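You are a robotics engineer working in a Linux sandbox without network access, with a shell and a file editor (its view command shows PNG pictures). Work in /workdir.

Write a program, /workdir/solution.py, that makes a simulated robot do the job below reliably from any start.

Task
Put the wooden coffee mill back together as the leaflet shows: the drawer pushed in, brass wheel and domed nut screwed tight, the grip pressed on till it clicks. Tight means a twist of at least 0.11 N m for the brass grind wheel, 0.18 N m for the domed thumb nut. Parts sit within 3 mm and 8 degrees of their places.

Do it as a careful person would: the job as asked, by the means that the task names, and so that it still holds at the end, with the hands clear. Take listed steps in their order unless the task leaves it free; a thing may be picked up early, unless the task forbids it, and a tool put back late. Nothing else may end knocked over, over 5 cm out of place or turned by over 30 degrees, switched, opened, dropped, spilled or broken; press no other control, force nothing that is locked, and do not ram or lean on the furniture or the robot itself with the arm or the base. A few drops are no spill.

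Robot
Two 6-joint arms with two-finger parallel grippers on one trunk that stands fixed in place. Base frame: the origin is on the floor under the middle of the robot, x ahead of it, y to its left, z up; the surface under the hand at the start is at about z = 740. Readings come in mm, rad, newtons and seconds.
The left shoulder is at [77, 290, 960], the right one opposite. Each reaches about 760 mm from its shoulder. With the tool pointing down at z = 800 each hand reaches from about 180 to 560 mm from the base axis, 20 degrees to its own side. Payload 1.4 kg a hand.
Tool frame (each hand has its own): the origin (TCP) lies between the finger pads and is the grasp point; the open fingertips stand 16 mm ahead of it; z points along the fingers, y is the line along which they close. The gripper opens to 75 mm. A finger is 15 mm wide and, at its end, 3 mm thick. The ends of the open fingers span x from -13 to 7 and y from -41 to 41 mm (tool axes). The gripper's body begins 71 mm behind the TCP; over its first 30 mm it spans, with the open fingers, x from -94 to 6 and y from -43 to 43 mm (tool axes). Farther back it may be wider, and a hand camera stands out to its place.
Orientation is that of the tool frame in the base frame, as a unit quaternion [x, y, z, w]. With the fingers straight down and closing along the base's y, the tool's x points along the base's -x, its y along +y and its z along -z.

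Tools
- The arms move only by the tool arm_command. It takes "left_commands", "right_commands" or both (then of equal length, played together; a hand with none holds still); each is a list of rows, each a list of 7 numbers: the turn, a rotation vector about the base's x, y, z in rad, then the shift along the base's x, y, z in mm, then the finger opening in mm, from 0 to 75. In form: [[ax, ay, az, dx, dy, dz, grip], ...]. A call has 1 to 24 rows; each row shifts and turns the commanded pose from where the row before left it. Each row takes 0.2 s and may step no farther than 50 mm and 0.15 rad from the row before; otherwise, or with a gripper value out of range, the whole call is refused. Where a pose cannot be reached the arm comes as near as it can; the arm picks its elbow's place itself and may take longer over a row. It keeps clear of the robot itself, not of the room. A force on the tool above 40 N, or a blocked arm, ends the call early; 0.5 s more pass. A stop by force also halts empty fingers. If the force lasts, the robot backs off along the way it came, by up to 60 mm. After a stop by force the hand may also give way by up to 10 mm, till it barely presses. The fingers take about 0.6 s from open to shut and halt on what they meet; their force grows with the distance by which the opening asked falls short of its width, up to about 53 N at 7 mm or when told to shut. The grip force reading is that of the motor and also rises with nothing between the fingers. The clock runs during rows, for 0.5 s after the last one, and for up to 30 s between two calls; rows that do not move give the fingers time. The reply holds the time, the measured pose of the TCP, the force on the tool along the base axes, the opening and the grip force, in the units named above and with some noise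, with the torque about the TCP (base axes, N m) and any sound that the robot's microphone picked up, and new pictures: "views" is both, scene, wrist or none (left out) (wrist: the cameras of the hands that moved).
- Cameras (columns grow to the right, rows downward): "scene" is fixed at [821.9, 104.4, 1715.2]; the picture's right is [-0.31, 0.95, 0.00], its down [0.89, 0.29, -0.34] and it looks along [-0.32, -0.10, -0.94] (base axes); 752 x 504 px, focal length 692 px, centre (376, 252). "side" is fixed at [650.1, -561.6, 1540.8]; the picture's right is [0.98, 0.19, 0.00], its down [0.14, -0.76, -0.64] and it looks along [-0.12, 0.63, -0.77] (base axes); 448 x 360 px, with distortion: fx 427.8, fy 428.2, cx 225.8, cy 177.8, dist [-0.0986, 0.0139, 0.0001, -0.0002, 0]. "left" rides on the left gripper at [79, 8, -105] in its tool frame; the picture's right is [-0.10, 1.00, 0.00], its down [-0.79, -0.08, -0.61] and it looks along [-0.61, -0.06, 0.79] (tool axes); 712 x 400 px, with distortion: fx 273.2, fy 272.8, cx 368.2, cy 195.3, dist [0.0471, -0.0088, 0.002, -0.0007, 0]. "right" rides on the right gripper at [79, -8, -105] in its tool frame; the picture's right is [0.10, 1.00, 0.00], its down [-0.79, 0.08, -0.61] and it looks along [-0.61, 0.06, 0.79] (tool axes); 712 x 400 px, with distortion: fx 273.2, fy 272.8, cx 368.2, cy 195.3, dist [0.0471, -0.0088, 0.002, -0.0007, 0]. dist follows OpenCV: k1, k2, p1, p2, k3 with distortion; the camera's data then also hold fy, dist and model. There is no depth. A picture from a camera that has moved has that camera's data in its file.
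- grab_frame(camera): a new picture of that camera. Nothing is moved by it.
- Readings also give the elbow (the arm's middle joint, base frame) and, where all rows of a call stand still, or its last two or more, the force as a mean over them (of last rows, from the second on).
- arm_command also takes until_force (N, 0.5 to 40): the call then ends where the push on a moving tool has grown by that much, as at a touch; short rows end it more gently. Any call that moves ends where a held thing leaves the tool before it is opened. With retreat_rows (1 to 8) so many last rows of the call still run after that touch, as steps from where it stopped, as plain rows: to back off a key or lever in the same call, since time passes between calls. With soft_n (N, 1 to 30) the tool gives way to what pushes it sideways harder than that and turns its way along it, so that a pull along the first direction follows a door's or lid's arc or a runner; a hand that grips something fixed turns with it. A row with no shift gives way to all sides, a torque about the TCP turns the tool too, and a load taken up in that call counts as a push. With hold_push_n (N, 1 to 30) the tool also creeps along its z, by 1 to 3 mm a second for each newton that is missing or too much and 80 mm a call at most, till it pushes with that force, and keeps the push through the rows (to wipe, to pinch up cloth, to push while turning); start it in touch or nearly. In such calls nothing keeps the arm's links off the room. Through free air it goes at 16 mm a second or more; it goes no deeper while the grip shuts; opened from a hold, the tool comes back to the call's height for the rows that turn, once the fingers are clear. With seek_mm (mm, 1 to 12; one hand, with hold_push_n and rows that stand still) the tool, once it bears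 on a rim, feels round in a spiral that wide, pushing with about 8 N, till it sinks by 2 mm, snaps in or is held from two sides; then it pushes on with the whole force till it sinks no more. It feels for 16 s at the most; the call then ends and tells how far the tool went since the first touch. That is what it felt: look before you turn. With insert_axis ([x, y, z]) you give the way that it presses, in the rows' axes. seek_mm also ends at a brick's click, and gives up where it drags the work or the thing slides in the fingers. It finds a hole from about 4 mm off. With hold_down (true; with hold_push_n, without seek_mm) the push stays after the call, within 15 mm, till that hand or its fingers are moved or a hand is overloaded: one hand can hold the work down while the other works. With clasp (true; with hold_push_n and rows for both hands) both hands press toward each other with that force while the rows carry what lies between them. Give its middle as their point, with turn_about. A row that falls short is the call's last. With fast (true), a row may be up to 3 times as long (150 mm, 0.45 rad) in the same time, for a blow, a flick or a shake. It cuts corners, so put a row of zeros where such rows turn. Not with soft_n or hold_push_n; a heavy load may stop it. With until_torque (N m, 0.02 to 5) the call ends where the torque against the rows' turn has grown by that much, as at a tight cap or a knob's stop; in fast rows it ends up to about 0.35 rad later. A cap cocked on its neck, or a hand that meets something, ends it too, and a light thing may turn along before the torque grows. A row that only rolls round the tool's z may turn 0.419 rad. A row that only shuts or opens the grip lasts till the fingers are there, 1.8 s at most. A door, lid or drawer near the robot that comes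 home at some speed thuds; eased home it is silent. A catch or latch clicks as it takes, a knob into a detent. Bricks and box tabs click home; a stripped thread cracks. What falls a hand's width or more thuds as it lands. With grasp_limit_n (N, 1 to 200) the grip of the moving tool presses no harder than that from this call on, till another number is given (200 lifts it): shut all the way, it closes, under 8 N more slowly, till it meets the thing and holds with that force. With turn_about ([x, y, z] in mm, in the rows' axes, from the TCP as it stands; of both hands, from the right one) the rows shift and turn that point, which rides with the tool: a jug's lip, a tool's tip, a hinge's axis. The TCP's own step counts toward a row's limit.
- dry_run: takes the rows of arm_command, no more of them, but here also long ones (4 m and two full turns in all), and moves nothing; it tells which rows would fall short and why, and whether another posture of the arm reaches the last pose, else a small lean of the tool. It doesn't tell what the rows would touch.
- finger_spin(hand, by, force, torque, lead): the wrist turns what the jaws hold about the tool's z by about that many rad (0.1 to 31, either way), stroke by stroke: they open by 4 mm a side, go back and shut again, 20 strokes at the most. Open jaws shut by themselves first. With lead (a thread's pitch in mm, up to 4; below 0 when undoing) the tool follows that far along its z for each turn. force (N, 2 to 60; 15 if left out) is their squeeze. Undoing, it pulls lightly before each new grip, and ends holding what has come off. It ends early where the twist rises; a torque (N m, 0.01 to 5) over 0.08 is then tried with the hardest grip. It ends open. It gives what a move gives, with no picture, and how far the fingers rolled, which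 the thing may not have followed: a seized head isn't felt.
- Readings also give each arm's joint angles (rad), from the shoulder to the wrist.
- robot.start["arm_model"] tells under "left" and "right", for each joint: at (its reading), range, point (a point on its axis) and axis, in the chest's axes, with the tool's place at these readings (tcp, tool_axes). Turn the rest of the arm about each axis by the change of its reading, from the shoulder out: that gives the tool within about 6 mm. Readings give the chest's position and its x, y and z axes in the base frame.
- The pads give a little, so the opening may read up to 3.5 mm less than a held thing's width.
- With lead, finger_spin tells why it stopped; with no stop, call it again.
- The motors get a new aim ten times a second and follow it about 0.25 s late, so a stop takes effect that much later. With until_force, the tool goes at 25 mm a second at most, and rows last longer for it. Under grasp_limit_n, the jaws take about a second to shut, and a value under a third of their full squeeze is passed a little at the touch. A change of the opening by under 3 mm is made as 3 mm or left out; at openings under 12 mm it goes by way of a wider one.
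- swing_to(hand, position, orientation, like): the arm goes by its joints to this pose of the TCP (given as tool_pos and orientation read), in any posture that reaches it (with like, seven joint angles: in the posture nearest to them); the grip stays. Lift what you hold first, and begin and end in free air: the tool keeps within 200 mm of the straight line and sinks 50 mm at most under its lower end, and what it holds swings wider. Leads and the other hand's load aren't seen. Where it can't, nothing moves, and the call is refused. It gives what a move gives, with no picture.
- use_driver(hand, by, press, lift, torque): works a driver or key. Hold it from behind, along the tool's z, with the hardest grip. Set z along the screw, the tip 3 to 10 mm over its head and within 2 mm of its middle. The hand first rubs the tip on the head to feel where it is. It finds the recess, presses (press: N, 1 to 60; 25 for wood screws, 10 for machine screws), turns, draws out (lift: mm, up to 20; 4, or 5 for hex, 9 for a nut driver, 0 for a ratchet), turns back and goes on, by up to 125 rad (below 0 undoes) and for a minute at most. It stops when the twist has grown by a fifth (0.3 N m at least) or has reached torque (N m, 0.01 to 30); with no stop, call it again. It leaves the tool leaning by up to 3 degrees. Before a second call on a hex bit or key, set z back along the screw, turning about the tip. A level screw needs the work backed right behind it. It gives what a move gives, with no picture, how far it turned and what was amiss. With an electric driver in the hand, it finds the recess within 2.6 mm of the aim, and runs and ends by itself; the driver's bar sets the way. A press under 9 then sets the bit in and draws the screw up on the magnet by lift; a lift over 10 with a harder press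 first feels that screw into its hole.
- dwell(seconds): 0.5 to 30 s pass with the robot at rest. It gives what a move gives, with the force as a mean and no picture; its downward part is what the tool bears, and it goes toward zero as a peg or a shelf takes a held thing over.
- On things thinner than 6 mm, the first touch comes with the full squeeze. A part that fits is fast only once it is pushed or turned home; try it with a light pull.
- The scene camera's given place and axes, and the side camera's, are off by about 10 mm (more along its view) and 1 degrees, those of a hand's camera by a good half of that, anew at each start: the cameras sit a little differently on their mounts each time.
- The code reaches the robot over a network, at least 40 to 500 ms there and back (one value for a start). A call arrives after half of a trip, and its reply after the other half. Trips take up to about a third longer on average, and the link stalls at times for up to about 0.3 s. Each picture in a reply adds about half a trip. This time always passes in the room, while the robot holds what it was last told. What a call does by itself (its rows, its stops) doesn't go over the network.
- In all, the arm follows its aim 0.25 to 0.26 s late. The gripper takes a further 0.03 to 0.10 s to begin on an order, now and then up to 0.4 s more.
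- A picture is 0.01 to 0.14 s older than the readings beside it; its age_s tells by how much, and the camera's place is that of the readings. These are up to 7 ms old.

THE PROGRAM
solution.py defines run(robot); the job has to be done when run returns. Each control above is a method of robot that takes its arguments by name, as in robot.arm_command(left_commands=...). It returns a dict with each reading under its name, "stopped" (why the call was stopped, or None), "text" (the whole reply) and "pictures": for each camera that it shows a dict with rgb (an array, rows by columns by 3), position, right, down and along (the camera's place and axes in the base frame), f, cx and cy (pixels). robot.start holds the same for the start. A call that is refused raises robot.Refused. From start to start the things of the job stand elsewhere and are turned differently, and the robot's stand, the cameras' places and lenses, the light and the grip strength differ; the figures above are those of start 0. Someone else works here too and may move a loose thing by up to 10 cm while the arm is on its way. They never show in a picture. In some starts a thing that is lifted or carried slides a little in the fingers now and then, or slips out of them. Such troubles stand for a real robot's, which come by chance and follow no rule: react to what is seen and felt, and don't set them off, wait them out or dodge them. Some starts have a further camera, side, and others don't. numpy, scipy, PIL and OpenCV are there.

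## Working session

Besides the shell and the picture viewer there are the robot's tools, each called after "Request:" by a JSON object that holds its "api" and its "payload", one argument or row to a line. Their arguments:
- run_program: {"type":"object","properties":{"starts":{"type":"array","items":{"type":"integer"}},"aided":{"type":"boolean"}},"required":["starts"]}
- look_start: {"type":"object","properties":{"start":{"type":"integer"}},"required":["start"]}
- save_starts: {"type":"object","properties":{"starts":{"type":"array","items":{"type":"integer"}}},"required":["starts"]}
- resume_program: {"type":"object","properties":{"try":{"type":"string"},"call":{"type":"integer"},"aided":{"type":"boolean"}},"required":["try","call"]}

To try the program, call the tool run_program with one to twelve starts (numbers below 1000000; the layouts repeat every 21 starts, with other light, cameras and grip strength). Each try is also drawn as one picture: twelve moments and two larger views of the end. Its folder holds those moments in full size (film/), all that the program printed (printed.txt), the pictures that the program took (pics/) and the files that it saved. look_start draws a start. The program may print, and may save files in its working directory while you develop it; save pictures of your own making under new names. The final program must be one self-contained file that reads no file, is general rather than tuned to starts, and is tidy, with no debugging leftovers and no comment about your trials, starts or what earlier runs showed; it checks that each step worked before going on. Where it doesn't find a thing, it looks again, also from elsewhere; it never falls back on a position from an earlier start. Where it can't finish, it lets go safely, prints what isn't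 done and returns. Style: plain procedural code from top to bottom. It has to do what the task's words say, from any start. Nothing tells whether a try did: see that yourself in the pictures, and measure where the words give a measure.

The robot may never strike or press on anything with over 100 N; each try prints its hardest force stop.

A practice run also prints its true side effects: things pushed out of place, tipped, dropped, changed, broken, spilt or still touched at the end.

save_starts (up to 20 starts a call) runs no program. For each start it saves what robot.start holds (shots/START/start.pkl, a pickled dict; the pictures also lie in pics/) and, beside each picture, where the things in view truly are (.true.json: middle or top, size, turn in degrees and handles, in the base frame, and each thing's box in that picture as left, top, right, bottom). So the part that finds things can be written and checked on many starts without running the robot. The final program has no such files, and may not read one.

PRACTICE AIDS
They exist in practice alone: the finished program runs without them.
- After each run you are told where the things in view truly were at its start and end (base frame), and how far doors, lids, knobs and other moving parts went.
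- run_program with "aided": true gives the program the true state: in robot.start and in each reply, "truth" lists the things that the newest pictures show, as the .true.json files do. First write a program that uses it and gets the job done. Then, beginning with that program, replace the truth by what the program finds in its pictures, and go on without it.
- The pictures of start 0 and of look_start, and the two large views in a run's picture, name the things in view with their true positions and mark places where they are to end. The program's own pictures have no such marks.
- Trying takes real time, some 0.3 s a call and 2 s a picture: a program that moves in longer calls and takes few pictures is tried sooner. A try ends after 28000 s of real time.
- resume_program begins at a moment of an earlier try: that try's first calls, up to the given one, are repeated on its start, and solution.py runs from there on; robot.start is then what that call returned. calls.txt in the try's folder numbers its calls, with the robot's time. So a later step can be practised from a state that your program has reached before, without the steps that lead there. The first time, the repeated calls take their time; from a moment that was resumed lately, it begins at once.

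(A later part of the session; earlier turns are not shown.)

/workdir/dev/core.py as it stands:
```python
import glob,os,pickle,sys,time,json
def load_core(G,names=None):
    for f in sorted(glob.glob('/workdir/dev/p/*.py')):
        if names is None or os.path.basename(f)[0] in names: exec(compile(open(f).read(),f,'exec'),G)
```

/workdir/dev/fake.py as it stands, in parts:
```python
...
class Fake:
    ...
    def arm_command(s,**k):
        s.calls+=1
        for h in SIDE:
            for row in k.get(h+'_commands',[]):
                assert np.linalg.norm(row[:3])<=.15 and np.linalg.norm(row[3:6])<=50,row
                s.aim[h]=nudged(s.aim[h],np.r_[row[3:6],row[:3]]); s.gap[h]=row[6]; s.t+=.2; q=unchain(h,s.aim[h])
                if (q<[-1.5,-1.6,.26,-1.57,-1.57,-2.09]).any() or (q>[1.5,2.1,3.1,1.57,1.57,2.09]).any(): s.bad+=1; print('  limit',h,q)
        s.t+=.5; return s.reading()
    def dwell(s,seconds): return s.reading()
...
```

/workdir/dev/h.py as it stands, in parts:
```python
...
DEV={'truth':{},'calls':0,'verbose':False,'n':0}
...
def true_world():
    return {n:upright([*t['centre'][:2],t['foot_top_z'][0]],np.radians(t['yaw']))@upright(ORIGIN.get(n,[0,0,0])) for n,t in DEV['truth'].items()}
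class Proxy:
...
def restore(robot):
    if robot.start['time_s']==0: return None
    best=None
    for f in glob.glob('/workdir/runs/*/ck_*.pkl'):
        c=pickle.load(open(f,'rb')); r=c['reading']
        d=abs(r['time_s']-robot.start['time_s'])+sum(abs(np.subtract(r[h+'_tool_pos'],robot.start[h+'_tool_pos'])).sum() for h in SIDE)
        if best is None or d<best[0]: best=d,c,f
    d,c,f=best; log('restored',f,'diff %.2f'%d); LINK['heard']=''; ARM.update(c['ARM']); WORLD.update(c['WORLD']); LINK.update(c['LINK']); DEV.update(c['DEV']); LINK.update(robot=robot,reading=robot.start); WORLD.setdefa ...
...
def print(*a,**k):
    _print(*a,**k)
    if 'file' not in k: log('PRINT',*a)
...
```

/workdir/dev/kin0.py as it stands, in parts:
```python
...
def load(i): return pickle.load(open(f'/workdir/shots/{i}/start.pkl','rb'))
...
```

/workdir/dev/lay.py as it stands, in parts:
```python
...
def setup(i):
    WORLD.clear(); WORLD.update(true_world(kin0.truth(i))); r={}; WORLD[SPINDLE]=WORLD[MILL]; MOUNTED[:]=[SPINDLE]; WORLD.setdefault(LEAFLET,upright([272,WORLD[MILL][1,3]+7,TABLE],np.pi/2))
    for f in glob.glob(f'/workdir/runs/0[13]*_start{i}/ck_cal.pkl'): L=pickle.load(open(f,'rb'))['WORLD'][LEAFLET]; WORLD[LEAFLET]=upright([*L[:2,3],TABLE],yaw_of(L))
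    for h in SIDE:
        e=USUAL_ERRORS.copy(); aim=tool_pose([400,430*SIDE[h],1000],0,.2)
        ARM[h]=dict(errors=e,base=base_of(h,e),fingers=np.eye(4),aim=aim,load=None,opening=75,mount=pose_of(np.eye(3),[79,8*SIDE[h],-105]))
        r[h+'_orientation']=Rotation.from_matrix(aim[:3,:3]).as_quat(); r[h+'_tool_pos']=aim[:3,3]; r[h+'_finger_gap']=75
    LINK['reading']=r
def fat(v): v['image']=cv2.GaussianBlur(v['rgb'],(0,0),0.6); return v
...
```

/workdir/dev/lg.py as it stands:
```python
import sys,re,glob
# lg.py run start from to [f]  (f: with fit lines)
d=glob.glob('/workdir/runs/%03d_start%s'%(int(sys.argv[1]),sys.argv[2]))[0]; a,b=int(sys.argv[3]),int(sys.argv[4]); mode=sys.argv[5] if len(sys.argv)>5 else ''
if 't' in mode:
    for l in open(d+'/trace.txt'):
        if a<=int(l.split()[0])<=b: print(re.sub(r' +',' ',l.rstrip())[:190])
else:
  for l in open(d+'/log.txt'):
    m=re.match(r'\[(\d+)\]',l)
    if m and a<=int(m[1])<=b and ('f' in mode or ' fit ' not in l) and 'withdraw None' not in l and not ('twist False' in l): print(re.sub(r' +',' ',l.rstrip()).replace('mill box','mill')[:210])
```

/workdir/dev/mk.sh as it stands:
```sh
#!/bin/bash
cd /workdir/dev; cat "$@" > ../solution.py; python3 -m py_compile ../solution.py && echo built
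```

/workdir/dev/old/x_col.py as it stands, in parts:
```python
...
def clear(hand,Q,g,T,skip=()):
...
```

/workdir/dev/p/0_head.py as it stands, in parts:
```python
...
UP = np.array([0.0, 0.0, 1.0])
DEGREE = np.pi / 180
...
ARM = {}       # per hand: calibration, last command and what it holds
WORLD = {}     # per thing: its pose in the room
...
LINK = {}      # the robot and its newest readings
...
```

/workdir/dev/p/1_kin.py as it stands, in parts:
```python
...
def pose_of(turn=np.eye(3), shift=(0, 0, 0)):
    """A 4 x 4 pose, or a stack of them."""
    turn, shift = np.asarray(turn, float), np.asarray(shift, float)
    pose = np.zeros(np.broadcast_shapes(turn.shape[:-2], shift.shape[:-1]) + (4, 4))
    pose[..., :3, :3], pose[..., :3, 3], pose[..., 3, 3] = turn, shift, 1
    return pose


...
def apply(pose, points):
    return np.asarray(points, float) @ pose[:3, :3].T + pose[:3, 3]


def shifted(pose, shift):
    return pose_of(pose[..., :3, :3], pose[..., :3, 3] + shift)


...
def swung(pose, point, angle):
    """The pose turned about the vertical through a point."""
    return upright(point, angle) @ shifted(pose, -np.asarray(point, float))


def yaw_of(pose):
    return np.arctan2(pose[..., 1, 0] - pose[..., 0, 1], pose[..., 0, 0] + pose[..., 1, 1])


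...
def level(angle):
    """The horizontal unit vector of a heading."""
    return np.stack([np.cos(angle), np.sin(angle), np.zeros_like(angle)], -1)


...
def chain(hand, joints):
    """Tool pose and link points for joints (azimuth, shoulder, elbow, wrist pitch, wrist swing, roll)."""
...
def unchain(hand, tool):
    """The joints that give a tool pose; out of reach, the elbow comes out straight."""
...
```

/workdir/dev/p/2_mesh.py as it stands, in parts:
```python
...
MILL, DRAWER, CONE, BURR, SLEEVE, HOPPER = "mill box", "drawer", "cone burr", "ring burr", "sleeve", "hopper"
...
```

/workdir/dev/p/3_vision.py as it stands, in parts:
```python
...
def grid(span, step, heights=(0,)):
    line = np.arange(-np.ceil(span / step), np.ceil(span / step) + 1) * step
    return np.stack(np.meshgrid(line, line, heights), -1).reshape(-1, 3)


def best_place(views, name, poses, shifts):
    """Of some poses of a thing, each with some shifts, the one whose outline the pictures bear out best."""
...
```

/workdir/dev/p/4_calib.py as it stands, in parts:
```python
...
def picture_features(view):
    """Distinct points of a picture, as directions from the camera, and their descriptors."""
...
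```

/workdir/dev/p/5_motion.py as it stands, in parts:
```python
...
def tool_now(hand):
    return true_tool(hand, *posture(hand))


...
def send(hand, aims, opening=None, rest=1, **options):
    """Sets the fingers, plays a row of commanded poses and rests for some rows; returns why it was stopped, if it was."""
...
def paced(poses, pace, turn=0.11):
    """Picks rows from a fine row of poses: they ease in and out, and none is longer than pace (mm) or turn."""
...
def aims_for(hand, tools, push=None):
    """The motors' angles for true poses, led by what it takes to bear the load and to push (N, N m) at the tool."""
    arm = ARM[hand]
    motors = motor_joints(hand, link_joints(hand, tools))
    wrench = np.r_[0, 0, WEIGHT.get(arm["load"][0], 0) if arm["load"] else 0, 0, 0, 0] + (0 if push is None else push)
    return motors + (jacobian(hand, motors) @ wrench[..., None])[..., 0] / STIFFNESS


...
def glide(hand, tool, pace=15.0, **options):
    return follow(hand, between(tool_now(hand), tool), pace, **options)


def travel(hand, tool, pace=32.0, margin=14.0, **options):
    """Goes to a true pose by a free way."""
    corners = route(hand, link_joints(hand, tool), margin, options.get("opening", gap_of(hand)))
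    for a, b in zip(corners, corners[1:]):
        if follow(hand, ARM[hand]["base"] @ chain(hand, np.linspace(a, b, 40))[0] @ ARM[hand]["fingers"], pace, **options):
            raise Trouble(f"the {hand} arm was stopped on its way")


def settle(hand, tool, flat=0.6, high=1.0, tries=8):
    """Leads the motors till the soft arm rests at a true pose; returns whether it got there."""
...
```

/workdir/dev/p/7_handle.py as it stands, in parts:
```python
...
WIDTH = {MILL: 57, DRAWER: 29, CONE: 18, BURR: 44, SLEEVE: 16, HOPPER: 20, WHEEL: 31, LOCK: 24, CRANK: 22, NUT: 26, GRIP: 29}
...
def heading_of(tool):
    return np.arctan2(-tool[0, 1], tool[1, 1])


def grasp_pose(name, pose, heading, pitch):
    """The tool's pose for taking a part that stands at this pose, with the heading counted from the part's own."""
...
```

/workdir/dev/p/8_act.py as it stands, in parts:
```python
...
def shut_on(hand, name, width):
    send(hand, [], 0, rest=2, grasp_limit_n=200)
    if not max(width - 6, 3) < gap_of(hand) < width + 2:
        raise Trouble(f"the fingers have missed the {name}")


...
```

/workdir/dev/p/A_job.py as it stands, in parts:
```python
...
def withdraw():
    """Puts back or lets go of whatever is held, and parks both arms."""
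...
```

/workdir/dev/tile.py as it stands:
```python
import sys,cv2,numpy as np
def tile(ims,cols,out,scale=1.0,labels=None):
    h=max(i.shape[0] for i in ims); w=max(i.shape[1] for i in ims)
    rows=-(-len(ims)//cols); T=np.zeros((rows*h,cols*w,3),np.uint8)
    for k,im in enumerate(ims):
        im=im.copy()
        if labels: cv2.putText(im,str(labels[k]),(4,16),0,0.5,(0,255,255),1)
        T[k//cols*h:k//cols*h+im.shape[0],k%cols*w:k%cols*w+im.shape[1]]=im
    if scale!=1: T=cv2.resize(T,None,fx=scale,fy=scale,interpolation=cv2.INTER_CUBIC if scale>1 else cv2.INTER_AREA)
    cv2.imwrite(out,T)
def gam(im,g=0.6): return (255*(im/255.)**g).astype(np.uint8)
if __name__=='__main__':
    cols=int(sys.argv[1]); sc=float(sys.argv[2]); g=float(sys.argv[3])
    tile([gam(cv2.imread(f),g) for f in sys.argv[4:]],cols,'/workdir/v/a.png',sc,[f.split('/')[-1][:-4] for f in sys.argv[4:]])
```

Request:
{"api": "resume_program", "payload": {
  "try": "042_start3",
  "call": 142,
  "aided": true
}}

```text
start 3: the program ran to its end; ended at 348 s after 28 calls; force stops 0; side effects: none; picture: runs/043_start3/film.png
truly, at the start (base frame, mm): table mill box middle [500.0, -14.0, 835.0], turned 84.0 degrees; cone burr middle [608.0, -64.0, 753.0], turned 64.0 degrees; ring burr middle [473.0, -151.0, 750.0], turned 81.0 degrees; white sleeve middle [514.0, -216.0, 751.0], turned 65.0 degrees; green hopper middle [440.0, -246.0, 764.0], turned 99.0 degrees; red lock ring middle [519.0, 233.0, 744.0], turned 82.0 degrees; black crank middle [564.0, 133.0, 751.0], turned 102.0 degrees; grounds tray middle [743.0, -79.0, 759.0], turned 8.0 degrees; brass grind wheel middle [404.0, 91.0, 746.0], turned 96.0 degrees; domed thumb nut middle [624.0, 44.0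, 751.0], turned 70.0 degrees; wooden crank grip middle [502.0, 105.0, 759.0], turned 50.0 degrees; leaflet middle [261.0, -620.0, 873.0], turned 90.0 degrees; blue clock rim middle [490.0, -415.0, 749.0], turned 90.0 degrees; tide clock case middle [515.0, -620.0, 760.0], turned 90.0 degrees; deck board middle [380.0, 730.0, 747.0], turned 180.0 degrees
truly, at the end (base frame, mm): table mill box middle [501.0, -12.0, 835.0], turned 84.0 degrees; cone burr middle [608.0, -64.0, 753.0], turned 64.0 degrees; ring burr middle [473.0, -151.0, 750.0], turned 81.0 degrees; white sleeve middle [514.0, -216.0, 751.0], turned 65.0 degrees; green hopper middle [440.0, -246.0, 764.0], turned 99.0 degrees; red lock ring middle [519.0, 233.0, 744.0], turned 82.0 degrees; black crank middle [564.0, 133.0, 751.0], turned 102.0 degrees; grounds tray middle [525.0, -15.0, 773.0], turned 83.0 degrees; brass grind wheel middle [404.0, 91.0, 746.0], turned 96.0 degrees; domed thumb nut middle [624.0, 44.0, 751.0], turned 70.0 degrees; wooden crank grip middle [502.0, 105.0, 759.0], turned 50.0 degrees; blue clock rim middle [490.0, -415.0, 749.0], turned 90.0 degrees; leaflet middle [261.0, -620.0, 873.0], turned 90.0 degrees; red clock hand middle [633.0, -393.0, 746.0], turned 160.0 degrees; tide clock case middle [515.0, -620.0, 760.0], turned 90.0 degrees; clock cell middle [644.0, -485.0, 755.0], turned 90.0 degrees
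start out -0.1 [501.0, -13.0, 835.0] 35.0 0 [513.0, -30.0, 773.0] 0
let_go withdraw out -0.1 [501.0, -13.0, 835.0] 35.0 0 [513.0, -30.0, 773.0] 0
follow glide out -0.1 [501.0, -13.0, 835.0] 35.0 0 [513.0, -30.0, 773.0] 0
follow travel out -0.1 [501.0, -13.0, 835.0] 35.0 0 [513.0, -30.0, 773.0] 0
follow travel out -0.1 [501.0, -13.0, 835.0] 35.0 0 [513.0, -30.0, 773.0] 0
follow glide out -0.1 [501.0, -13.0, 835.0] 35.0 0 [513.0, -30.0, 773.0] 0
follow glide out -0.1 [501.0, -13.0, 835.0] 35.0 0 [513.0, -30.0, 773.0] 0
shut_on shift_mill out -0.1 [501.0, -13.0, 835.0] 35.0 0 [513.0, -30.0, 773.0] 0
follow shift_mill out 3.3 [501.0, -12.0, 835.0] 84.0 0 [525.0, -15.0, 773.0] 0
follow glide out 3.3 [501.0, -12.0, 835.0] 84.0 0 [525.0, -15.0, 773.0] 0
follow glide out 3.3 [501.0, -12.0, 835.0] 84.0 0 [525.0, -15.0, 773.0] 0
follow glide out 3.3 [501.0, -12.0, 835.0] 84.0 0 [525.0, -15.0, 773.0] 0
follow travel out 3.3 [501.0, -12.0, 835.0] 84.0 0 [525.0, -15.0, 773.0] 0
```

```bash
cd /workdir/dev; cat > e23.py <<'E'
def dout(tag):
    LINK['robot'].grab_frame(camera='scene'); T=true_world(); m=DEV['truth'][MILL]
    print(tag,'out %.1f'%(-44.5-(np.linalg.inv(T[MILL])@T[DRAWER])[1,3]),m['centre'],m['yaw'],m['tilt'],DEV['truth'][DRAWER]['centre'],DEV['truth'][DRAWER]['tilt'])
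def run(robot):
    robot=Proxy(robot); restore(robot)
    withdraw(); hand='right'
    tool=grasp_pose(MILL,WORLD[MILL],15*DEGREE-yaw_of(WORLD[MILL]),49*DEGREE)
    travel(hand, shifted(tool, 25 * UP - 45 * level(heading_of(tool))), opening=75, rest=2)
    glide(hand, shifted(tool, 12 * UP)); glide(hand, tool, 3); settle(hand, tool, 1.0, 0.8, 4); shut_on(hand, MILL, WIDTH[MILL])
    dout('start'); c=WORLD[MILL][:3,3]; t0=tool_now(hand); a=0
    for tag,pace,up,tq in (('slow',0.3,2,.45),('lift',1,9,.1),('down',1,-4,.6),('norm',1,2,.45)):
        for b in (48,0):
            tools=np.array([swung(t0,c,x*DEGREE) for x in np.linspace(a,b,12)])
            aims=aims_for(hand,tools,np.r_[0,0,up,0,0,tq*np.sign(b-a)])
            aims += np.linspace(1, 0, len(aims))[:, None]**4 * (unchain(hand, ARM[hand]["aim"]) - aims[0])
            send(hand,paced(chain(hand,aims)[0],5*pace,0.11*pace)); a=b
            dout(tag+' %d z %.1f'%(b,tool_now(hand)[2,3]-t0[2,3]))
    glide(hand,tool_now(hand)); send(hand,[],75)
E
./mk.sh p/*.py h.py e23.py
```

```text
built
```

Request:
{"api": "resume_program", "payload": {
  "try": "042_start3",
  "call": 142,
  "aided": true
}}

```text
start 3: the program ran to its end; ended at 376 s after 29 calls; force stops 0; side effects: none; picture: runs/044_start3/film.png
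truly, at the start (base frame, mm): table mill box middle [500.0, -14.0, 835.0], turned 84.0 degrees; cone burr middle [608.0, -64.0, 753.0], turned 64.0 degrees; ring burr middle [473.0, -151.0, 750.0], turned 81.0 degrees; white sleeve middle [514.0, -216.0, 751.0], turned 65.0 degrees; green hopper middle [440.0, -246.0, 764.0], turned 99.0 degrees; red lock ring middle [519.0, 233.0, 744.0], turned 82.0 degrees; black crank middle [564.0, 133.0, 751.0], turned 102.0 degrees; grounds tray middle [743.0, -79.0, 759.0], turned 8.0 degrees; brass grind wheel middle [404.0, 91.0, 746.0], turned 96.0 degrees; domed thumb nut middle [624.0, 44.0, 751.0], turned 70.0 degrees; wooden crank grip middle [502.0, 105.0, 759.0], turned 50.0 degrees; leaflet middle [261.0, -620.0, 873.0], turned 90.0 degrees; blue clock rim middle [490.0, -415.0, 749.0], turned 90.0 degrees; tide clock case middle [515.0, -620.0, 760.0], turned 90.0 degrees; deck board middle [380.0, 730.0, 747.0], turned 180.0 degrees
truly, at the end (base frame, mm): table mill box middle [493.0, -17.0, 835.0], turned 44.0 degrees; cone burr middle [608.0, -64.0, 753.0], turned 64.0 degrees; ring burr middle [473.0, -151.0, 750.0], turned 81.0 degrees; white sleeve middle [514.0, -216.0, 751.0], turned 65.0 degrees; green hopper middle [440.0, -246.0, 764.0], turned 99.0 degrees; red lock ring middle [519.0, 233.0, 744.0], turned 82.0 degrees; black crank middle [564.0, 133.0, 751.0], turned 102.0 degrees; grounds tray middle [512.0, -37.0, 773.0], turned 45.0 degrees; brass grind wheel middle [404.0, 91.0, 746.0], turned 96.0 degrees; domed thumb nut middle [624.0, 44.0, 751.0], turned 70.0 degrees; wooden crank grip middle [502.0, 105.0, 759.0], turned 50.0 degrees; leaflet middle [270.0, 9.0, 873.0], turned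 89.0 degrees; red clock hand middle [633.0, -393.0, 746.0], turned 160.0 degrees; blue clock rim middle [490.0, -415.0, 749.0], turned 90.0 degrees; deck board middle [380.0, 730.0, 747.0], turned 180.0 degrees
start out -0.1 [501.0, -13.0, 835.0] 35.0 0 [513.0, -30.0, 773.0] 0
slow 48 z -0.2 out 0.3 [498.0, -10.0, 835.0] 84.0 0 [519.0, -13.0, 773.0] 0
slow 0 z 0.1 out 1.1 [500.0, -16.0, 835.0] 42.0 0 [514.0, -33.0, 773.0] 0
lift 48 z 1.7 out 0.1 [498.0, -14.0, 835.0] 88.0 0 [519.0, -15.0, 773.0] 0
lift 0 z 1.8 out 1.1 [498.0, -17.0, 835.0] 42.0 0 [512.0, -34.0, 773.0] 0
down 48 z -0.3 out 4.4 [506.0, -22.0, 835.0] 84.0 0 [531.0, -26.0, 773.0] 0
down 0 z -0.1 out 3.8 [498.0, -13.0, 835.0] 45.0 0 [516.0, -30.0, 773.0] 0
norm 48 z -0.1 out 4.2 [496.0, -16.0, 835.0] 85.0 0 [521.0, -18.0, 773.0] 0
norm 0 z -0.1 out 6.7 [493.0, -17.0, 835.0] 44.0 0 [512.0, -37.0, 773.0] 0
```

```bash
cd /workdir/dev; grep -l "slipped out" ../runs/*/printed.txt; python3 lg.py 42 10 586 645 | cut -c1-170; python3 lg.py 42 10 588 600 t | cut -c1-150; python3 lg.py 42 8 78 135 | cut -c1-150
```

```text
../runs/042_start10/printed.txt
[586] seated crank 0.2 [ -0.4 0.3 161.7] yaw 2.1 lean 0.3 TRUE crank [ 0. 1.1 161. ] yaw 1.0 tilt 0 | mill [528. -3.] 101.0 0
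[587] CK domed_nut call 587 t 1511.8 cpu 85
[589] take grip left hd -5 p 40 [502.3 279. 740. ] cpu 85
[593] shut at [15.6 0.4 29.7]
[595] took grip gap 27.0
[595] ease 141
[596] PRINT [596] STOP stopped in row 17 (left hand): the held thing left the tool; the commanded pose is now the measured one
[596] STOP stopped in row 17 (left hand): the held thing left the tool; the commanded pose is now the measured one
[596] EXTRA {'heard': 'thud, thud'}
[596] PRINT Trying again, as the grip slipped out of the fingers.
[600] overlook
[609] overlook
[618] located grip False
[618] located grip True [601.6 344.6 740.2]
[618] take grip left hd 5 p 40 [601.6 344.6 740.2] cpu 87
[622] shut at [16.8 0.3 30.1]
[624] took grip gap 27.0
[624] ease 141
[629] hold [ 77. 3.6 195.2] yaw -134.3 lean 2.1 tip [ 0. -0.]
[635] lower True [ 77.5 3.3 171.3] yaw -134.9 lean 0.0 TRUE grip [ 79. 3. 170.] yaw -74.0 tilt 2 | mill [528. -3.] 101.0 0
[640] seated grip 2.1 [ 77.6 3.4 171.4] yaw -134.9 lean 0.5 TRUE grip [ 79. 3. 170.] yaw -74.0 tilt 0 | mill [528. -3.] 101.0 0
588 follow travel r 18 t 1516.1 [ 388.9 -400.2 1018.9] hd 0 p 19 lag [ 1.7 0.3 -0.8] 0.7 F [0.3 0.2 0.6] gap 36.6 0.1
590 follow travel l 15 t 1520.9 [493.8 278.8 811.4] hd -5 p 40 lag [ 0.1 -0.3 0.7] 0.3 F [0.3 0.6 0.5] gap 42.6 0.0
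592 follow glide l 8 t 1523.7 [494.5 279.4 775.7] hd -5 p 40 lag [ 0.5 -0.2 0.3] 0.2 F [0.9 0.3 0.3] gap 42.6 0.0
593 follow glide l 5 t 1525.4 [495.7 279. 773.4] hd -5 p 40 lag [-0.1 -0.3 0.5] 0.2 F [ 0.6 -0.2 0.8] gap 42.6 0.1
594 shut_on g l 3 t 1527.0 [496. 279.3 773.4] hd -5 p 40 lag [ 0.2 -0.1 0.5] 0.3 F [-0.6 0.2 0. ] gap 27.0 57.8
595 follow glide l 8 t 1529.3 [495.1 279.3 811.5] hd -5 p 40 lag [-2.7 -0.1 -5.7] 0.8 F [0. 0.5 0.6] gap 27.0 56.7
596 follow travel l 20 t 1533.3 [ 566.4 101.7 1002.6] hd -25 p 53 lag [ 3. 19.5 -30.5] 2.8 F [-1.7 0. -1.6] gap 0.0 43.3
597 let_go withdraw l 2 t 1535.1 [ 565.7 99.8 1002.7] hd -25 p 53 lag [0.1 0.2 0. ] 0.2 F [-0.4 -0.6 0.4] gap 39.0 0.0
598 follow glide l 6 t 1537.0 [ 566.2 99.9 1038.2] hd -25 p 53 lag [0. 0.1 1.2] 0.2 F [-0.1 0.2 -0.5] gap 39.0 0.1
599 follow travel l 15 t 1540.8 [ 389.3 398.3 1020.2] hd -0 p 20 lag [ 1.4 -0.8 0.3] 0.2 F [1.4 0. 1.1] gap 39.0 0.0
[78] survey errors [0.8 1.2 0.8 1.4 0.7 0.6 1.2 0.5 0.9 0.8]
[79] CK cal call 79 t 177.5 cpu 37
[80] take drawer right hd -12 p 61 [ 701.6 -129.9 740. ] cpu 46
[85] shut at [24.2 3.4 39.9]
[87] took drawer gap 6.9
[94] put down [ 680. -220. 740.]
[95] shift [0. 0.] -56
[100] shut at [70.4 -0.1 71.5]
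[109] shifted [ 3.8 -0.5] 1.1 TRUE mill [0. 0. 0.] yaw 0.0 tilt 0 | mill [504. -19.] 45.0 0
[109] take drawer right hd 19 p 40 [ 684.7 -220. 739.1] cpu 47
[111] PRINT Trying again, as the drawer is not where it was.
[113] overlook
[122] overlook
[131] located drawer True [ 686.4 -219. 739.9]
[131] take drawer right hd 19 p 43 [ 686.4 -219. 739.9] cpu 50
```

```bash
cd /workdir/dev; python3 lg.py 42 8 107 112 f | cut -c1-170 | head -12; R=../runs/042_start8; ls $R | grep -E "ov_.*c(93|94|110|111)_"; R2=../runs/042_start10; ls $R2 | grep -E "ov_.*c6[12]"; python3 tile.py 2 0.6 1 $(ls $R/ov_*c111_drawer* | head -1) $(ls $R2/ov_*c620_grip*| head -1)
```

```text
[107] fit 1 mill 0.85/625 d[0.4 0.5 0.7] 0.1
[107] fit 1 mill 0.85/629 d[0.4 1.9 0.7] 0.1
[109] shifted [ 3.8 -0.5] 1.1 TRUE mill [0. 0. 0.] yaw 0.0 tilt 0 | mill [504. -19.] 45.0 0
[109] take drawer right hd 19 p 40 [ 684.7 -220. 739.1] cpu 47
[111] fit 1 drawer 0.23/524 d[-2.3 -0.5 1.9] 0.9
[111] fit 1 drawer 0.23/475 d[ 1.4 1.2 -1.1] 1.5
[111] PRINT Trying again, as the drawer is not where it was.
ov_003_c94_drawer_right.jpg
ov_004_c94_drawer_right.jpg
ov_011_c111_drawer_right.jpg
ov_012_c111_drawer_right.jpg
ov_135_c620_grip_left.jpg
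ov_136_c620_grip_left.jpg
ov_137_c629_box_left.jpg
ov_138_c629_box_right.jpg
ov_139_c629_box_left.jpg
ov_140_c629_box_right.jpg
```

View /workdir/v/a.png

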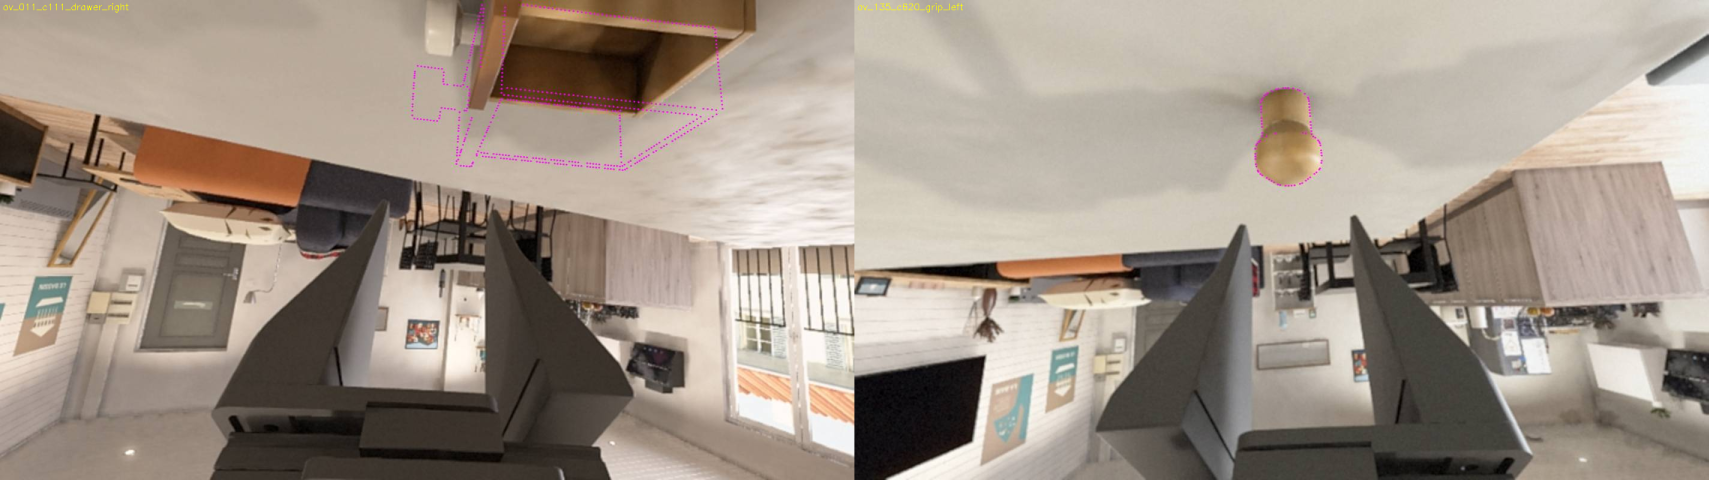

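```bash
cd /workdir/dev; python3 lg.py 42 8 105 136 t | cut -c1-160; python3 lg.py 42 8 111 136 f | grep -v " fit 1 [^d]" | cut -c1-150;  R=../runs/042_start8; ls $R/pics | sed -n 36,60p | tr '\n' ' '; grep -n -i -E "mov|someone" $R/printed.txt $R/calls.txt | head
```

```text
105 follow glide l 8 t 239.5 [515.6 -5.1 852.3] hd -84 p 49 lag [-0.4 0.6 -4.3] 0.7 F [ 1.5 -0.2 -0.5] gap 75.0 0.1
106 follow glide l 8 t 241.8 [510.1 40.4 867.8] hd -84 p 49 lag [ 0.4 -0.4 -2.8] 0.5 F [ 0.1 -0.2 -1. ] gap 75.0 0.0
108 follow travel l 18 t 246.6 [ 389.4 399.8 1018.8] hd 0 p 20 lag [ 1.9 -0.5 -0.8] 0.2 F [2.3 0.1 1.3] gap 75.0 0.1
110 follow travel r 19 t 251.6 [ 692.3 -232.8 820.4] hd 19 p 41 lag [ 5.5 -0.1 9. ] 1.1 F [-0.2 -0.1 0.3] gap 42.9 0.0
112 follow travel r 17 t 256.2 [ 383.2 -398.9 1009.2] hd -0 p 18 lag [-4.6 2.1 -9.8] 1.7 F [-1.5 0.2 -1.3] gap 42.9 0.0
114 follow travel l 13 t 259.9 [ 470.8 328.7 1011.5] hd -40 p 24 lag [0.3 0.3 1.7] 0.4 F [-1.1 0.9 -0.3] gap 75.0 0.1
116 follow travel l 13 t 263.5 [ 468.9 260.1 1009.1] hd -0 p 24 lag [-0.6 0.3 -1.1] 0.5 F [ 0.1 0.1 -0.9] gap 75.0 0.2
118 follow travel l 11 t 266.7 [ 398.2 120.6 1008.4] hd 0 p 24 lag [ 0.3 -0.1 -1.3] 0.4 F [ 1. -0.8 0.4] gap 75.0 0.1
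120 follow travel l 17 t 271.1 [ 419.2 168.8 1010.8] hd -70 p 24 lag [-1. -0.8 0.9] 0.4 F [-0.4 0. 0.3] gap 75.0 0.0
122 follow travel l 15 t 275.1 [ 389.6 400.8 1019.5] hd 0 p 20 lag [ 0.5 -0.3 -0.5] 0.2 F [-0.4 0. 1.3] gap 75.0 0.1
123 follow travel r 12 t 278.4 [ 469.4 -330. 1011.4] hd 40 p 24 lag [-1.3 -1. 1.5] 0.4 F [ 0.3 0.4 -0.2] gap 74.8 0.0
125 follow travel r 13 t 282.0 [ 469.5 -260. 1009.4] hd 0 p 24 lag [-0.4 -0.1 -1.1] 0.4 F [ 0. -0.4 0. ] gap 74.8 0.0
127 follow travel r 11 t 285.2 [ 399. -117.2 1008. ] hd 0 p 24 lag [ 1.2 2.7 -2. ] 0.4 F [0. 1.1 0.3] gap 74.8 0.1
129 follow travel r 17 t 289.6 [ 421. -169.5 1009.6] hd 70 p 24 lag [ 0.4 0.3 -0.3] 0.5 F [-0.6 1.1 -0.3] gap 74.8 0.1
131 follow travel r 15 t 293.6 [ 390.9 -398.5 1019.9] hd -0 p 20 lag [ 1.2 1.7 -0.2] 0.3 F [-0.1 -0.6 0.5] gap 74.8 0.0
132 follow travel r 19 t 300.0 [ 691.6 -233.1 820.1] hd 19 p 44 lag [ 3.5 -0.9 7.9] 0.8 F [ 1.6 0.6 -0.2] gap 42.9 0.0
134 follow glide r 8 t 302.8 [ 687.4 -232.3 775.5] hd 19 p 43 lag [0.5 1.4 2.9] 0.4 F [ 1.9 0.4 -0.8] gap 42.9 0.0
135 follow glide r 4 t 304.3 [ 689.5 -233.2 774.7] hd 19 p 43 lag [0.5 1.1 2.9] 0.1 F [-0.7 -0.6 0.2] gap 42.9 0.0
136 settle g r 2 t 305.4 [ 689.5 -234.8 774.7] hd 19 p 43 lag [0.9 0.5 2.8] 0.4 F [ 0.6 -0.1 0. ] gap 42.9 0.3
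[111] fit 1 drawer 0.23/524 d[-2.3 -0.5 1.9] 0.9
[111] fit 1 drawer 0.23/475 d[ 1.4 1.2 -1.1] 1.5
[111] PRINT Trying again, as the drawer is not where it was.
[113] fit 1 domed nut 1.00/24 d[-0.1 -0. -0. ] 0.0
[113] overlook
[122] overlook
[131] fit 9 drawer 0.73/1126 d[-0.5 1.4 -0.1] 1.3
[131] fit 9 drawer 0.57/1092 d[-1.3 -1.3 0. ] 0.9
[131] located drawer True [ 686.4 -219. 739.9]
[131] take drawer right hd 19 p 43 [ 686.4 -219. 739.9] cpu 50
[133] fit 1 drawer 0.79/488 d[1.5 0.2 0.4] 0.5
[133] fit 1 drawer 0.79/487 d[0. 0.2 0.5] 0.5
039_left.png 041_left.json 041_left.png 044_left.json 044_left.png 046_left.json 046_left.png 049_left.json 049_left.png 053_right.json 053_right.png 056_right.json 056_right.png 058_right.json 058_right.png 061_right.json 061_right.png 063_right.json 063_right.png 066_right.json 066_right.png 068_right.json 068_right.png 071_right.json 071_right.png 
```

```bash
cd /workdir/dev; R=../runs/042_start8; sed -n '108,114p;131,134p' $R/calls.txt | cut -c1-150; ls $R/pics/*.png | sed -n 38,58p | xargs -n1 basename | tr '\n' ' '; python3 - <<'E'
from lay import *
for c in ('111','133','094'):
    D=pickle.load(open(f'/workdir/runs/042_start8/fit_{c}_drawer.pkl','rb')); v=D['views'][0]
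    print(c,np.degrees(v['joints']),np.degrees(v['lag']),v['pose'][:3,3],D['poses'][DRAWER][:3,3],np.degrees(yaw_of(D['poses'][DRAWER])))
E
python3 tile.py 3 0.4 1 $(ls $R/ov_*c94_drawer* | head -1) $(ls $R/ov_*c111_drawer* | tail -1) $(ls $R/ov_*c133_drawer*| head -1)
```

```text
108 246.6 s arm_command
109 246.8 s grab_frame
110 251.6 s arm_command
111 251.8 s grab_frame
112 256.2 s arm_command
113 256.4 s grab_frame
114 259.9 s arm_command
131 293.6 s arm_command
132 300.0 s arm_command
133 300.2 s grab_frame
134 302.8 s arm_command
092_right.png 094_right.png 097_scene.png 098_scene.png 100_scene.png 103_right.png 116_right.png 120_left.png 128_left.png 131_left.png 134_scene.png 136_right.png 138_scene.png 140_left.png 142_left.png 144_left.png 147_left.png 150_right.png 152_right.png 154_right.png 157_right.png 111 [ 4.5 72.7 33.1 39.4  7.5 -7.7] [ 0.  -0.6  2.8 -1.1  0.  -0. ] [ 574.1 -280.   845.3] [ 692.2 -226.   740. ] 18.824399233017534
133 [ 4.3 67.8 44.5 30.2  8.4 -7.7] [ 0.1  0.3  0.9 -0.4  0.1 -0. ] [ 572.7 -281.3  838.8] [ 687.9 -219.   740. ] 19.253646330253382
094 [  3.2  51.9  88.5 -15.7  13.1  -4.9] [ 0.  -0.5 -0.1  0.1 -0.1 -0. ] [ 544.4 -281.   800.2] [ 682.  -221.5  740. ] 17.110841858772307
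```

View /workdir/v/a.png

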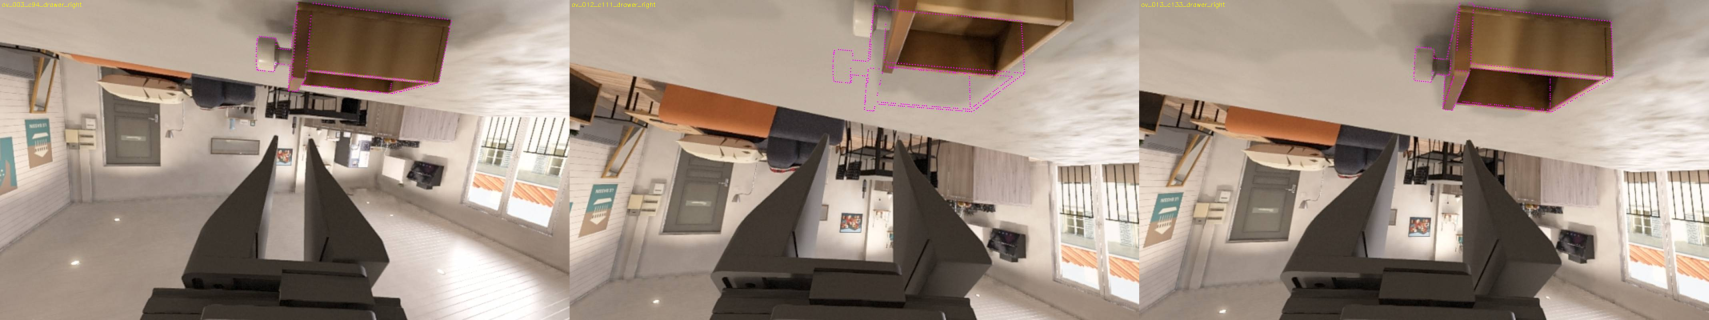

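```bash
cd /workdir/dev; R=../runs/042_start8/pics; python3 - <<'E'
import cv2,numpy as np,json
R='/workdir/runs/042_start8/pics/'
ims=[cv2.imread(R+f'{n}_scene.png')[200:504,0:420] for n in ('134','138')]
cv2.imwrite('/workdir/v/a.png',np.hstack(ims))
print(open(R+'136_right.json').read()[:400])
E
```

```text
{"position": [563.3, -276.2, 847.4], "right": [-0.3383, 0.9405, -0.0295], "down": [0.2608, 0.1238, 0.9574], "along": [0.9042, 0.3162, -0.2871], "f": 273.2, "cx": 368.2, "cy": 195.3, "fy": 272.8, "dist": [0.0471, -0.0088, 0.002, -0.0007, 0], "model": "radial", "age_s": 0.106}
```

View /workdir/v/a.png

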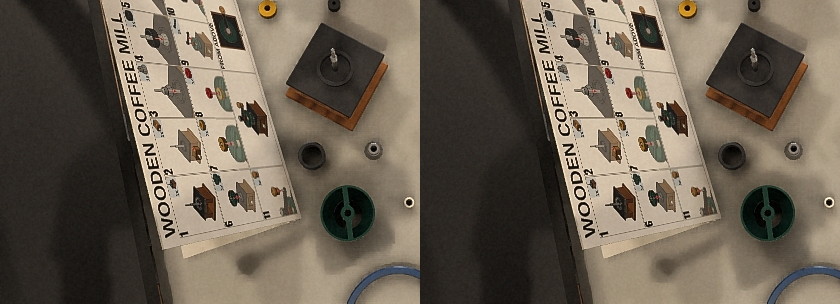

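```bash
cd /workdir/dev; python3 - <<'E'
import cv2,numpy as np,json,glob
R='/workdir/runs/042_start8/pics/'
ims=[cv2.imread(R+f'{n}_scene.png')[250:504,330:752] for n in ('134','138')]
cv2.imwrite('/workdir/v/a.png',np.hstack(ims))
for f in sorted(glob.glob(R+'1[56]*_right.json'))[:6]: print(f[-14:],json.load(open(f))['position'])
E
```

```text
150_right.json [374.0, -401.8, 1079.1]
152_right.json [347.7, -262.1, 1076.6]
154_right.json [281.2, -128.7, 1074.4]
157_right.json [375.9, -284.4, 1076.4]
160_right.json [561.4, -277.5, 839.2]
```

View /workdir/v/a.png

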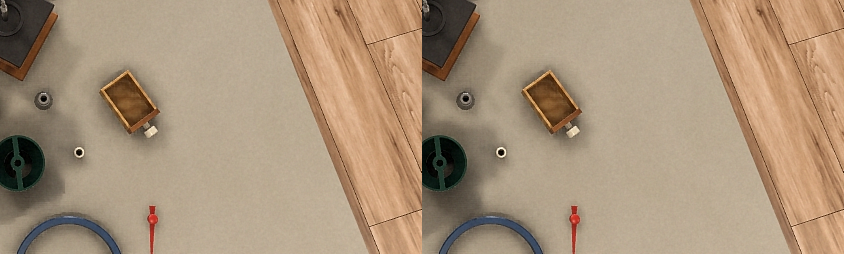

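```bash
cd /workdir/dev; cat > e24.py <<'E'
def run(robot):
    r=robot.start
    for k in range(4):
        print(r['time_s'],r['right_joint angles'],r['right_tool_pos'],r['right_elbow'],[x for x in r if 'right' not in x and 'left' not in x][:9] if k==0 else '')
        r=robot.grab_frame(camera='right'); cv2.imwrite('p%d.png'%k,r['pictures']['right']['rgb'][...,::-1])
        time.sleep(0.2*k)
E
./mk.sh p/*.py h.py e24.py; python3 - <<'E'
import pickle
s=pickle.load(open('/workdir/shots/0/start.pkl','rb'))
print([(j['range']) for j in s['arm_model']['right']['joints']] if 'joints' in s['arm_model']['right'] else s['arm_model']['right'])
E
```

```text
built
{'at': [0.00105, 0.07051, 0.0, 1.69332, 1.37514, 1.56765, -0.00052], 'range': [[-2.58309, 3.01942], [-1.53589, 2.05949], [0.0, 0.0], [0.03491, 3.05433], [-1.53589, 1.53589], [0.03491, 3.10669], [-2.05949, 2.05949]], 'point': [[60.0, -300.0, -40.9], [80.0, -300.0, 0.0], [80.0, -300.0, 0.0], [98.6, -299.9, 263.3], [350.5, -299.7, 275.2], [390.2, -299.7, 201.3], [350.8, -299.6, 165.9]], 'axis': [[0.0, 0.0, 1.0], [-0.001, 1.0, 0.0], [0.0, 0.0, 0.0], [-0.001, 1.0, 0.0], [-0.001, 1.0, 0.0], [-1.0, -0.001, -0.0027], [0.0027, 0.0031, -1.0]], 'slides': [False, False, False, False, False, False, False], 'tcp': [307.2, -299.3, 34.8], 'tool_axes': [[-1.0, -0.0016, -0.0027], [-0.0016, 1.0, 0.0031], [0.0027, 0.0031, -1.0]]}
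```

Request:
{"api": "resume_program", "payload": {
  "try": "042_start8",
  "call": 110
}}

```text
start 8: the program crashed; ended at 252 s after 1 calls; force stops 0; side effects: none; picture: runs/045_start8/film.png
truly, at the start (base frame, mm): table mill box middle [500.0, -17.0, 835.0], turned 100.0 degrees; cone burr middle [529.0, -148.0, 753.0], turned 98.0 degrees; ring burr middle [430.0, -129.0, 750.0], turned 88.0 degrees; white sleeve middle [559.0, -245.0, 751.0], turned 108.0 degrees; green hopper middle [461.0, -235.0, 764.0], turned 81.0 degrees; red lock ring middle [492.0, 211.0, 744.0], turned 86.0 degrees; black crank middle [546.0, 149.0, 751.0], turned 74.0 degrees; grounds tray middle [694.0, -115.0, 759.0], turned -14.0 degrees; brass grind wheel middle [423.0, 137.0, 746.0], turned 83.0 degrees; domed thumb nut middle [655.0, 151.0, 751.0], turned 104.0 degrees; wooden crank grip middle [612.0, 253.0, 759.0], turned 116.0 degrees; leaflet middle [261.0, -620.0, 873.0], turned 90.0 degrees; blue clock rim middle [490.0, -415.0, 749.0], turned 90.0 degrees; deck board middle [380.0, 730.0, 747.0], turned 180.0 degrees; tide clock case middle [515.0, -620.0, 760.0], turned 90.0 degrees; clock cell middle [644.0, -485.0, 755.0], turned 90.0 degrees
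truly, at the end (base frame, mm): table mill box middle [504.0, -19.0, 835.0], turned 45.0 degrees; cone burr middle [529.0, -148.0, 753.0], turned 98.0 degrees; ring burr middle [430.0, -129.0, 750.0], turned 88.0 degrees; white sleeve middle [559.0, -245.0, 751.0], turned 108.0 degrees; green hopper middle [461.0, -235.0, 764.0], turned 81.0 degrees; red lock ring middle [492.0, 211.0, 744.0], turned 86.0 degrees; black crank middle [546.0, 149.0, 751.0], turned 74.0 degrees; grounds tray middle [664.0, -203.0, 759.0], turned 18.0 degrees; brass grind wheel middle [423.0, 137.0, 746.0], turned 83.0 degrees; domed thumb nut middle [655.0, 151.0, 751.0], turned 104.0 degrees; wooden crank grip middle [612.0, 253.0, 759.0], turned 116.0 degrees; red clock hand middle [633.0, -393.0, 746.0], turned 160.0 degrees; clock cell middle [644.0, -485.0, 755.0], turned 90.0 degrees; cell cradle middle [645.0, -485.0, 747.0], turned 90.0 degrees; blue clock rim middle [490.0, -415.0, 749.0], turned 90.0 degrees; tide clock case middle [515.0, -620.0, 760.0], turned 90.0 degrees
251.6 [0.079, 1.267, 0.0, 0.583, 0.682, 1.44, -0.136] [681.7, -234.8, 807.5] [331.1, -277.9, 1038.8] ['stopped', 'text', 'time_s', 'chest position', 'chest axes', 'pictures', 'arm_model']
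Traceback (most recent call last):
  File "solution.py", line 2016, in run
    print(r['time_s'],r['right_joint angles'],r['right_tool_pos'],r['right_elbow'],[x for x in r if 'right' not in x and 'left' not in x][:9] if k==0 else '')
          ~^^^^^^^^^^
KeyError: 'time_s'
```

```bash
cd /workdir/dev; python3 tile.py 2 1 1 ../runs/045_start8/p0.png ../runs/042_start8/pics/136_right.png; cat ../runs/045_start8/pics/*right.json | cut -c1-420
```

```text
{"position": [563.6, -276.3, 847.4], "right": [-0.3379, 0.9408, -0.0298], "down": [0.2603, 0.1238, 0.9576], "along": [0.9045, 0.3158, -0.2867], "f": 273.2, "cx": 368.2, "cy": 195.3, "fy": 272.8, "dist": [0.0471, -0.0088, 0.002, -0.0007, 0], "model": "radial", "age_s": 0.096}
```

View /workdir/v/a.png

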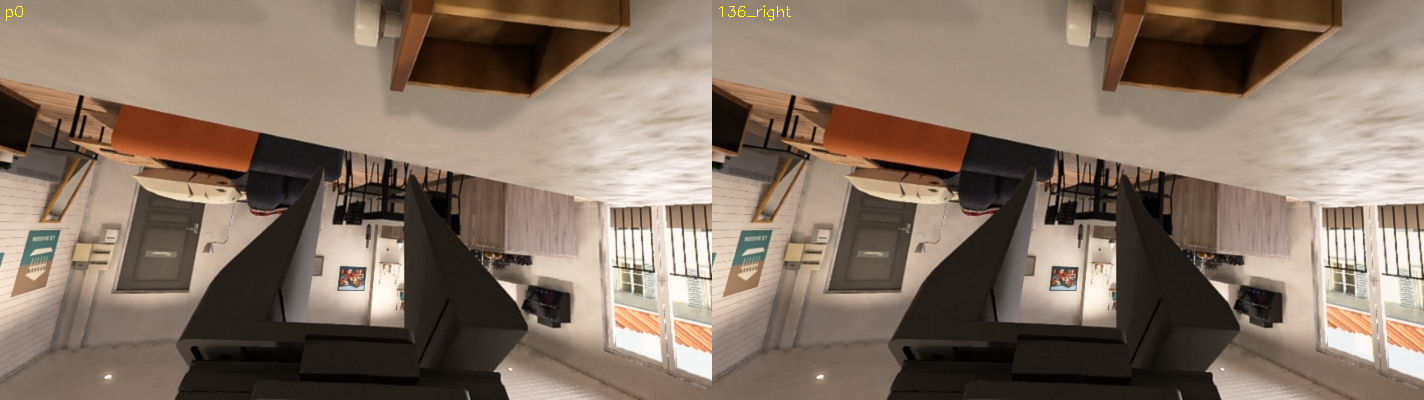

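```bash
cd /workdir/dev; cat > t35.py <<'E'
from lay import *
setup(8)
A,B=(pickle.load(open(f'/workdir/runs/042_start8/fit_{c}_drawer.pkl','rb')) for c in ('111','133'))
ARM.update(A['ARM']); a,b=fat(A['views'][0]),fat(B['views'][0])
(ra,wa),(rb,wb)=picture_features(a),picture_features(b)
L=wa@wb.T; j=L.argmax(1); ok=(L.argmax(0)[j]==np.arange(len(ra)))&(L.max(1)>0.95)
u,v=np.c_[ra[ok],np.ones(ok.sum())],np.c_[rb[j[ok]],np.ones(ok.sum())]; u/=np.linalg.norm(u,axis=1)[:,None]; v/=np.linalg.norm(v,axis=1)[:,None]
w=np.ones(len(u))
for k in range(20):
    R=Rotation.align_vectors(v,u,w)[0]; e=np.linalg.norm(R.apply(u)-v,axis=1); w=1/(1+(e/0.005)**2)
print(len(u),(e<0.005).sum(),'seen',np.degrees(R.as_rotvec()),'model',np.degrees(Rotation.from_matrix(b['pose'][:3,:3].T@a['pose'][:3,:3]).as_rotvec()))
WORLD.clear(); P=B['result'][0][DRAWER]
a['pose']=pose_of(b['pose'][:3,:3]@R.as_matrix(),a['pose'][:3,3])
Q,s=best_place([a],DRAWER,[P],grid(50,2,np.arange(-40,41,2))); print(s,(Q-P)[:3,3])
print(ARM['right']['errors'][:18]/DEGREE)
E
python3 t35.py
```

```text
239 165 seen [-1.  -0.5 -1. ] model [ 2.8 -0.1  0.2]
0.5993918126217543 [-10.  -2. -14.]
[ -0.    0.8  -0.5  -6.    1.8  -3.3   0.    0.    0.    0.3   0.4   0.  -28.8  -2.8  -1.9  -1.6  -6.5  -5.9]
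```

```bash
cd /workdir/dev; cat > e24.py <<'E'
def run(robot):
    r=robot.start
    for k in range(4):
        print(r['time_s'],r['right_joint angles'],r['right_tool_pos'],r['right_force'],r['right_torque'])
        p=robot.grab_frame(camera='right'); cv2.imwrite('p%d.png'%k,p['pictures']['right']['rgb'][...,::-1])
        if k==0: print(p['text'][:600])
        r=robot.dwell(seconds=0.5+k) if k<2 else robot.arm_command(right_commands=[[0,0,0,-2,0,0,43]]*4+[[0,0,0,0,0,0,43]]*2)
E
./mk.sh p/*.py h.py e24.py
```

```text
built
```

Request:
{"api": "resume_program", "payload": {
  "try": "042_start8",
  "call": 110
}}

```text
start 8: the program ran to its end; ended at 260 s after 8 calls; force stops 0; side effects: none; picture: runs/046_start8/film.png
truly, at the start (base frame, mm): table mill box middle [500.0, -17.0, 835.0], turned 100.0 degrees; cone burr middle [529.0, -148.0, 753.0], turned 98.0 degrees; ring burr middle [430.0, -129.0, 750.0], turned 88.0 degrees; white sleeve middle [559.0, -245.0, 751.0], turned 108.0 degrees; green hopper middle [461.0, -235.0, 764.0], turned 81.0 degrees; red lock ring middle [492.0, 211.0, 744.0], turned 86.0 degrees; black crank middle [546.0, 149.0, 751.0], turned 74.0 degrees; grounds tray middle [694.0, -115.0, 759.0], turned -14.0 degrees; brass grind wheel middle [423.0, 137.0, 746.0], turned 83.0 degrees; domed thumb nut middle [655.0, 151.0, 751.0], turned 104.0 degrees; wooden crank grip middle [612.0, 253.0, 759.0], turned 116.0 degrees; leaflet middle [261.0, -620.0, 873.0], turned 90.0 degrees; blue clock rim middle [490.0, -415.0, 749.0], turned 90.0 degrees; deck board middle [380.0, 730.0, 747.0], turned 180.0 degrees; tide clock case middle [515.0, -620.0, 760.0], turned 90.0 degrees; clock cell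 middle [644.0, -485.0, 755.0], turned 90.0 degrees
truly, at the end (base frame, mm): table mill box middle [504.0, -19.0, 835.0], turned 45.0 degrees; cone burr middle [529.0, -148.0, 753.0], turned 98.0 degrees; ring burr middle [430.0, -129.0, 750.0], turned 88.0 degrees; white sleeve middle [559.0, -245.0, 751.0], turned 108.0 degrees; green hopper middle [461.0, -235.0, 764.0], turned 81.0 degrees; red lock ring middle [492.0, 211.0, 744.0], turned 86.0 degrees; black crank middle [546.0, 149.0, 751.0], turned 74.0 degrees; grounds tray middle [664.0, -203.0, 759.0], turned 18.0 degrees; brass grind wheel middle [423.0, 137.0, 746.0], turned 83.0 degrees; domed thumb nut middle [655.0, 151.0, 751.0], turned 104.0 degrees; wooden crank grip middle [612.0, 253.0, 759.0], turned 116.0 degrees; red clock hand middle [633.0, -393.0, 746.0], turned 160.0 degrees; blue clock rim middle [490.0, -415.0, 749.0], turned 90.0 degrees; clock cell middle [644.0, -485.0, 755.0], turned 90.0 degrees; cell cradle middle [645.0, -485.0, 747.0], turned 90.0 degrees; tide clock case middle [515.0, -620.0, 760.0], turned 90.0 degrees
251.6 [0.079, 1.267, 0.0, 0.583, 0.682, 1.44, -0.136] [681.7, -234.8, 807.5] [0.1, 0.1, 0.8] [-0.01, -0.01, -0.04]
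taken
253.1 [0.08, 1.269, 0.0, 0.593, 0.686, 1.44, -0.136] [678.7, -234.6, 802.6] [0.9, 0.5, 1.1] [-0.03, 0.0, 0.02]
255.6 [0.08, 1.269, 0.0, 0.595, 0.686, 1.44, -0.134] [678.5, -234.6, 802.4] [1.9, 0.4, 0.8] [0.0, -0.03, 0.02]
257.8 [0.08, 1.199, 0.0, 0.773, 0.597, 1.44, -0.134] [665.3, -235.2, 790.8] [-2.8, 0.1, -1.0] [-0.03, -0.01, 0.0]
```

```bash
cd /workdir/dev; python3 tile.py 2 0.7 1 ../runs/046_start8/p[0123].png
```

```text
(no output)
```

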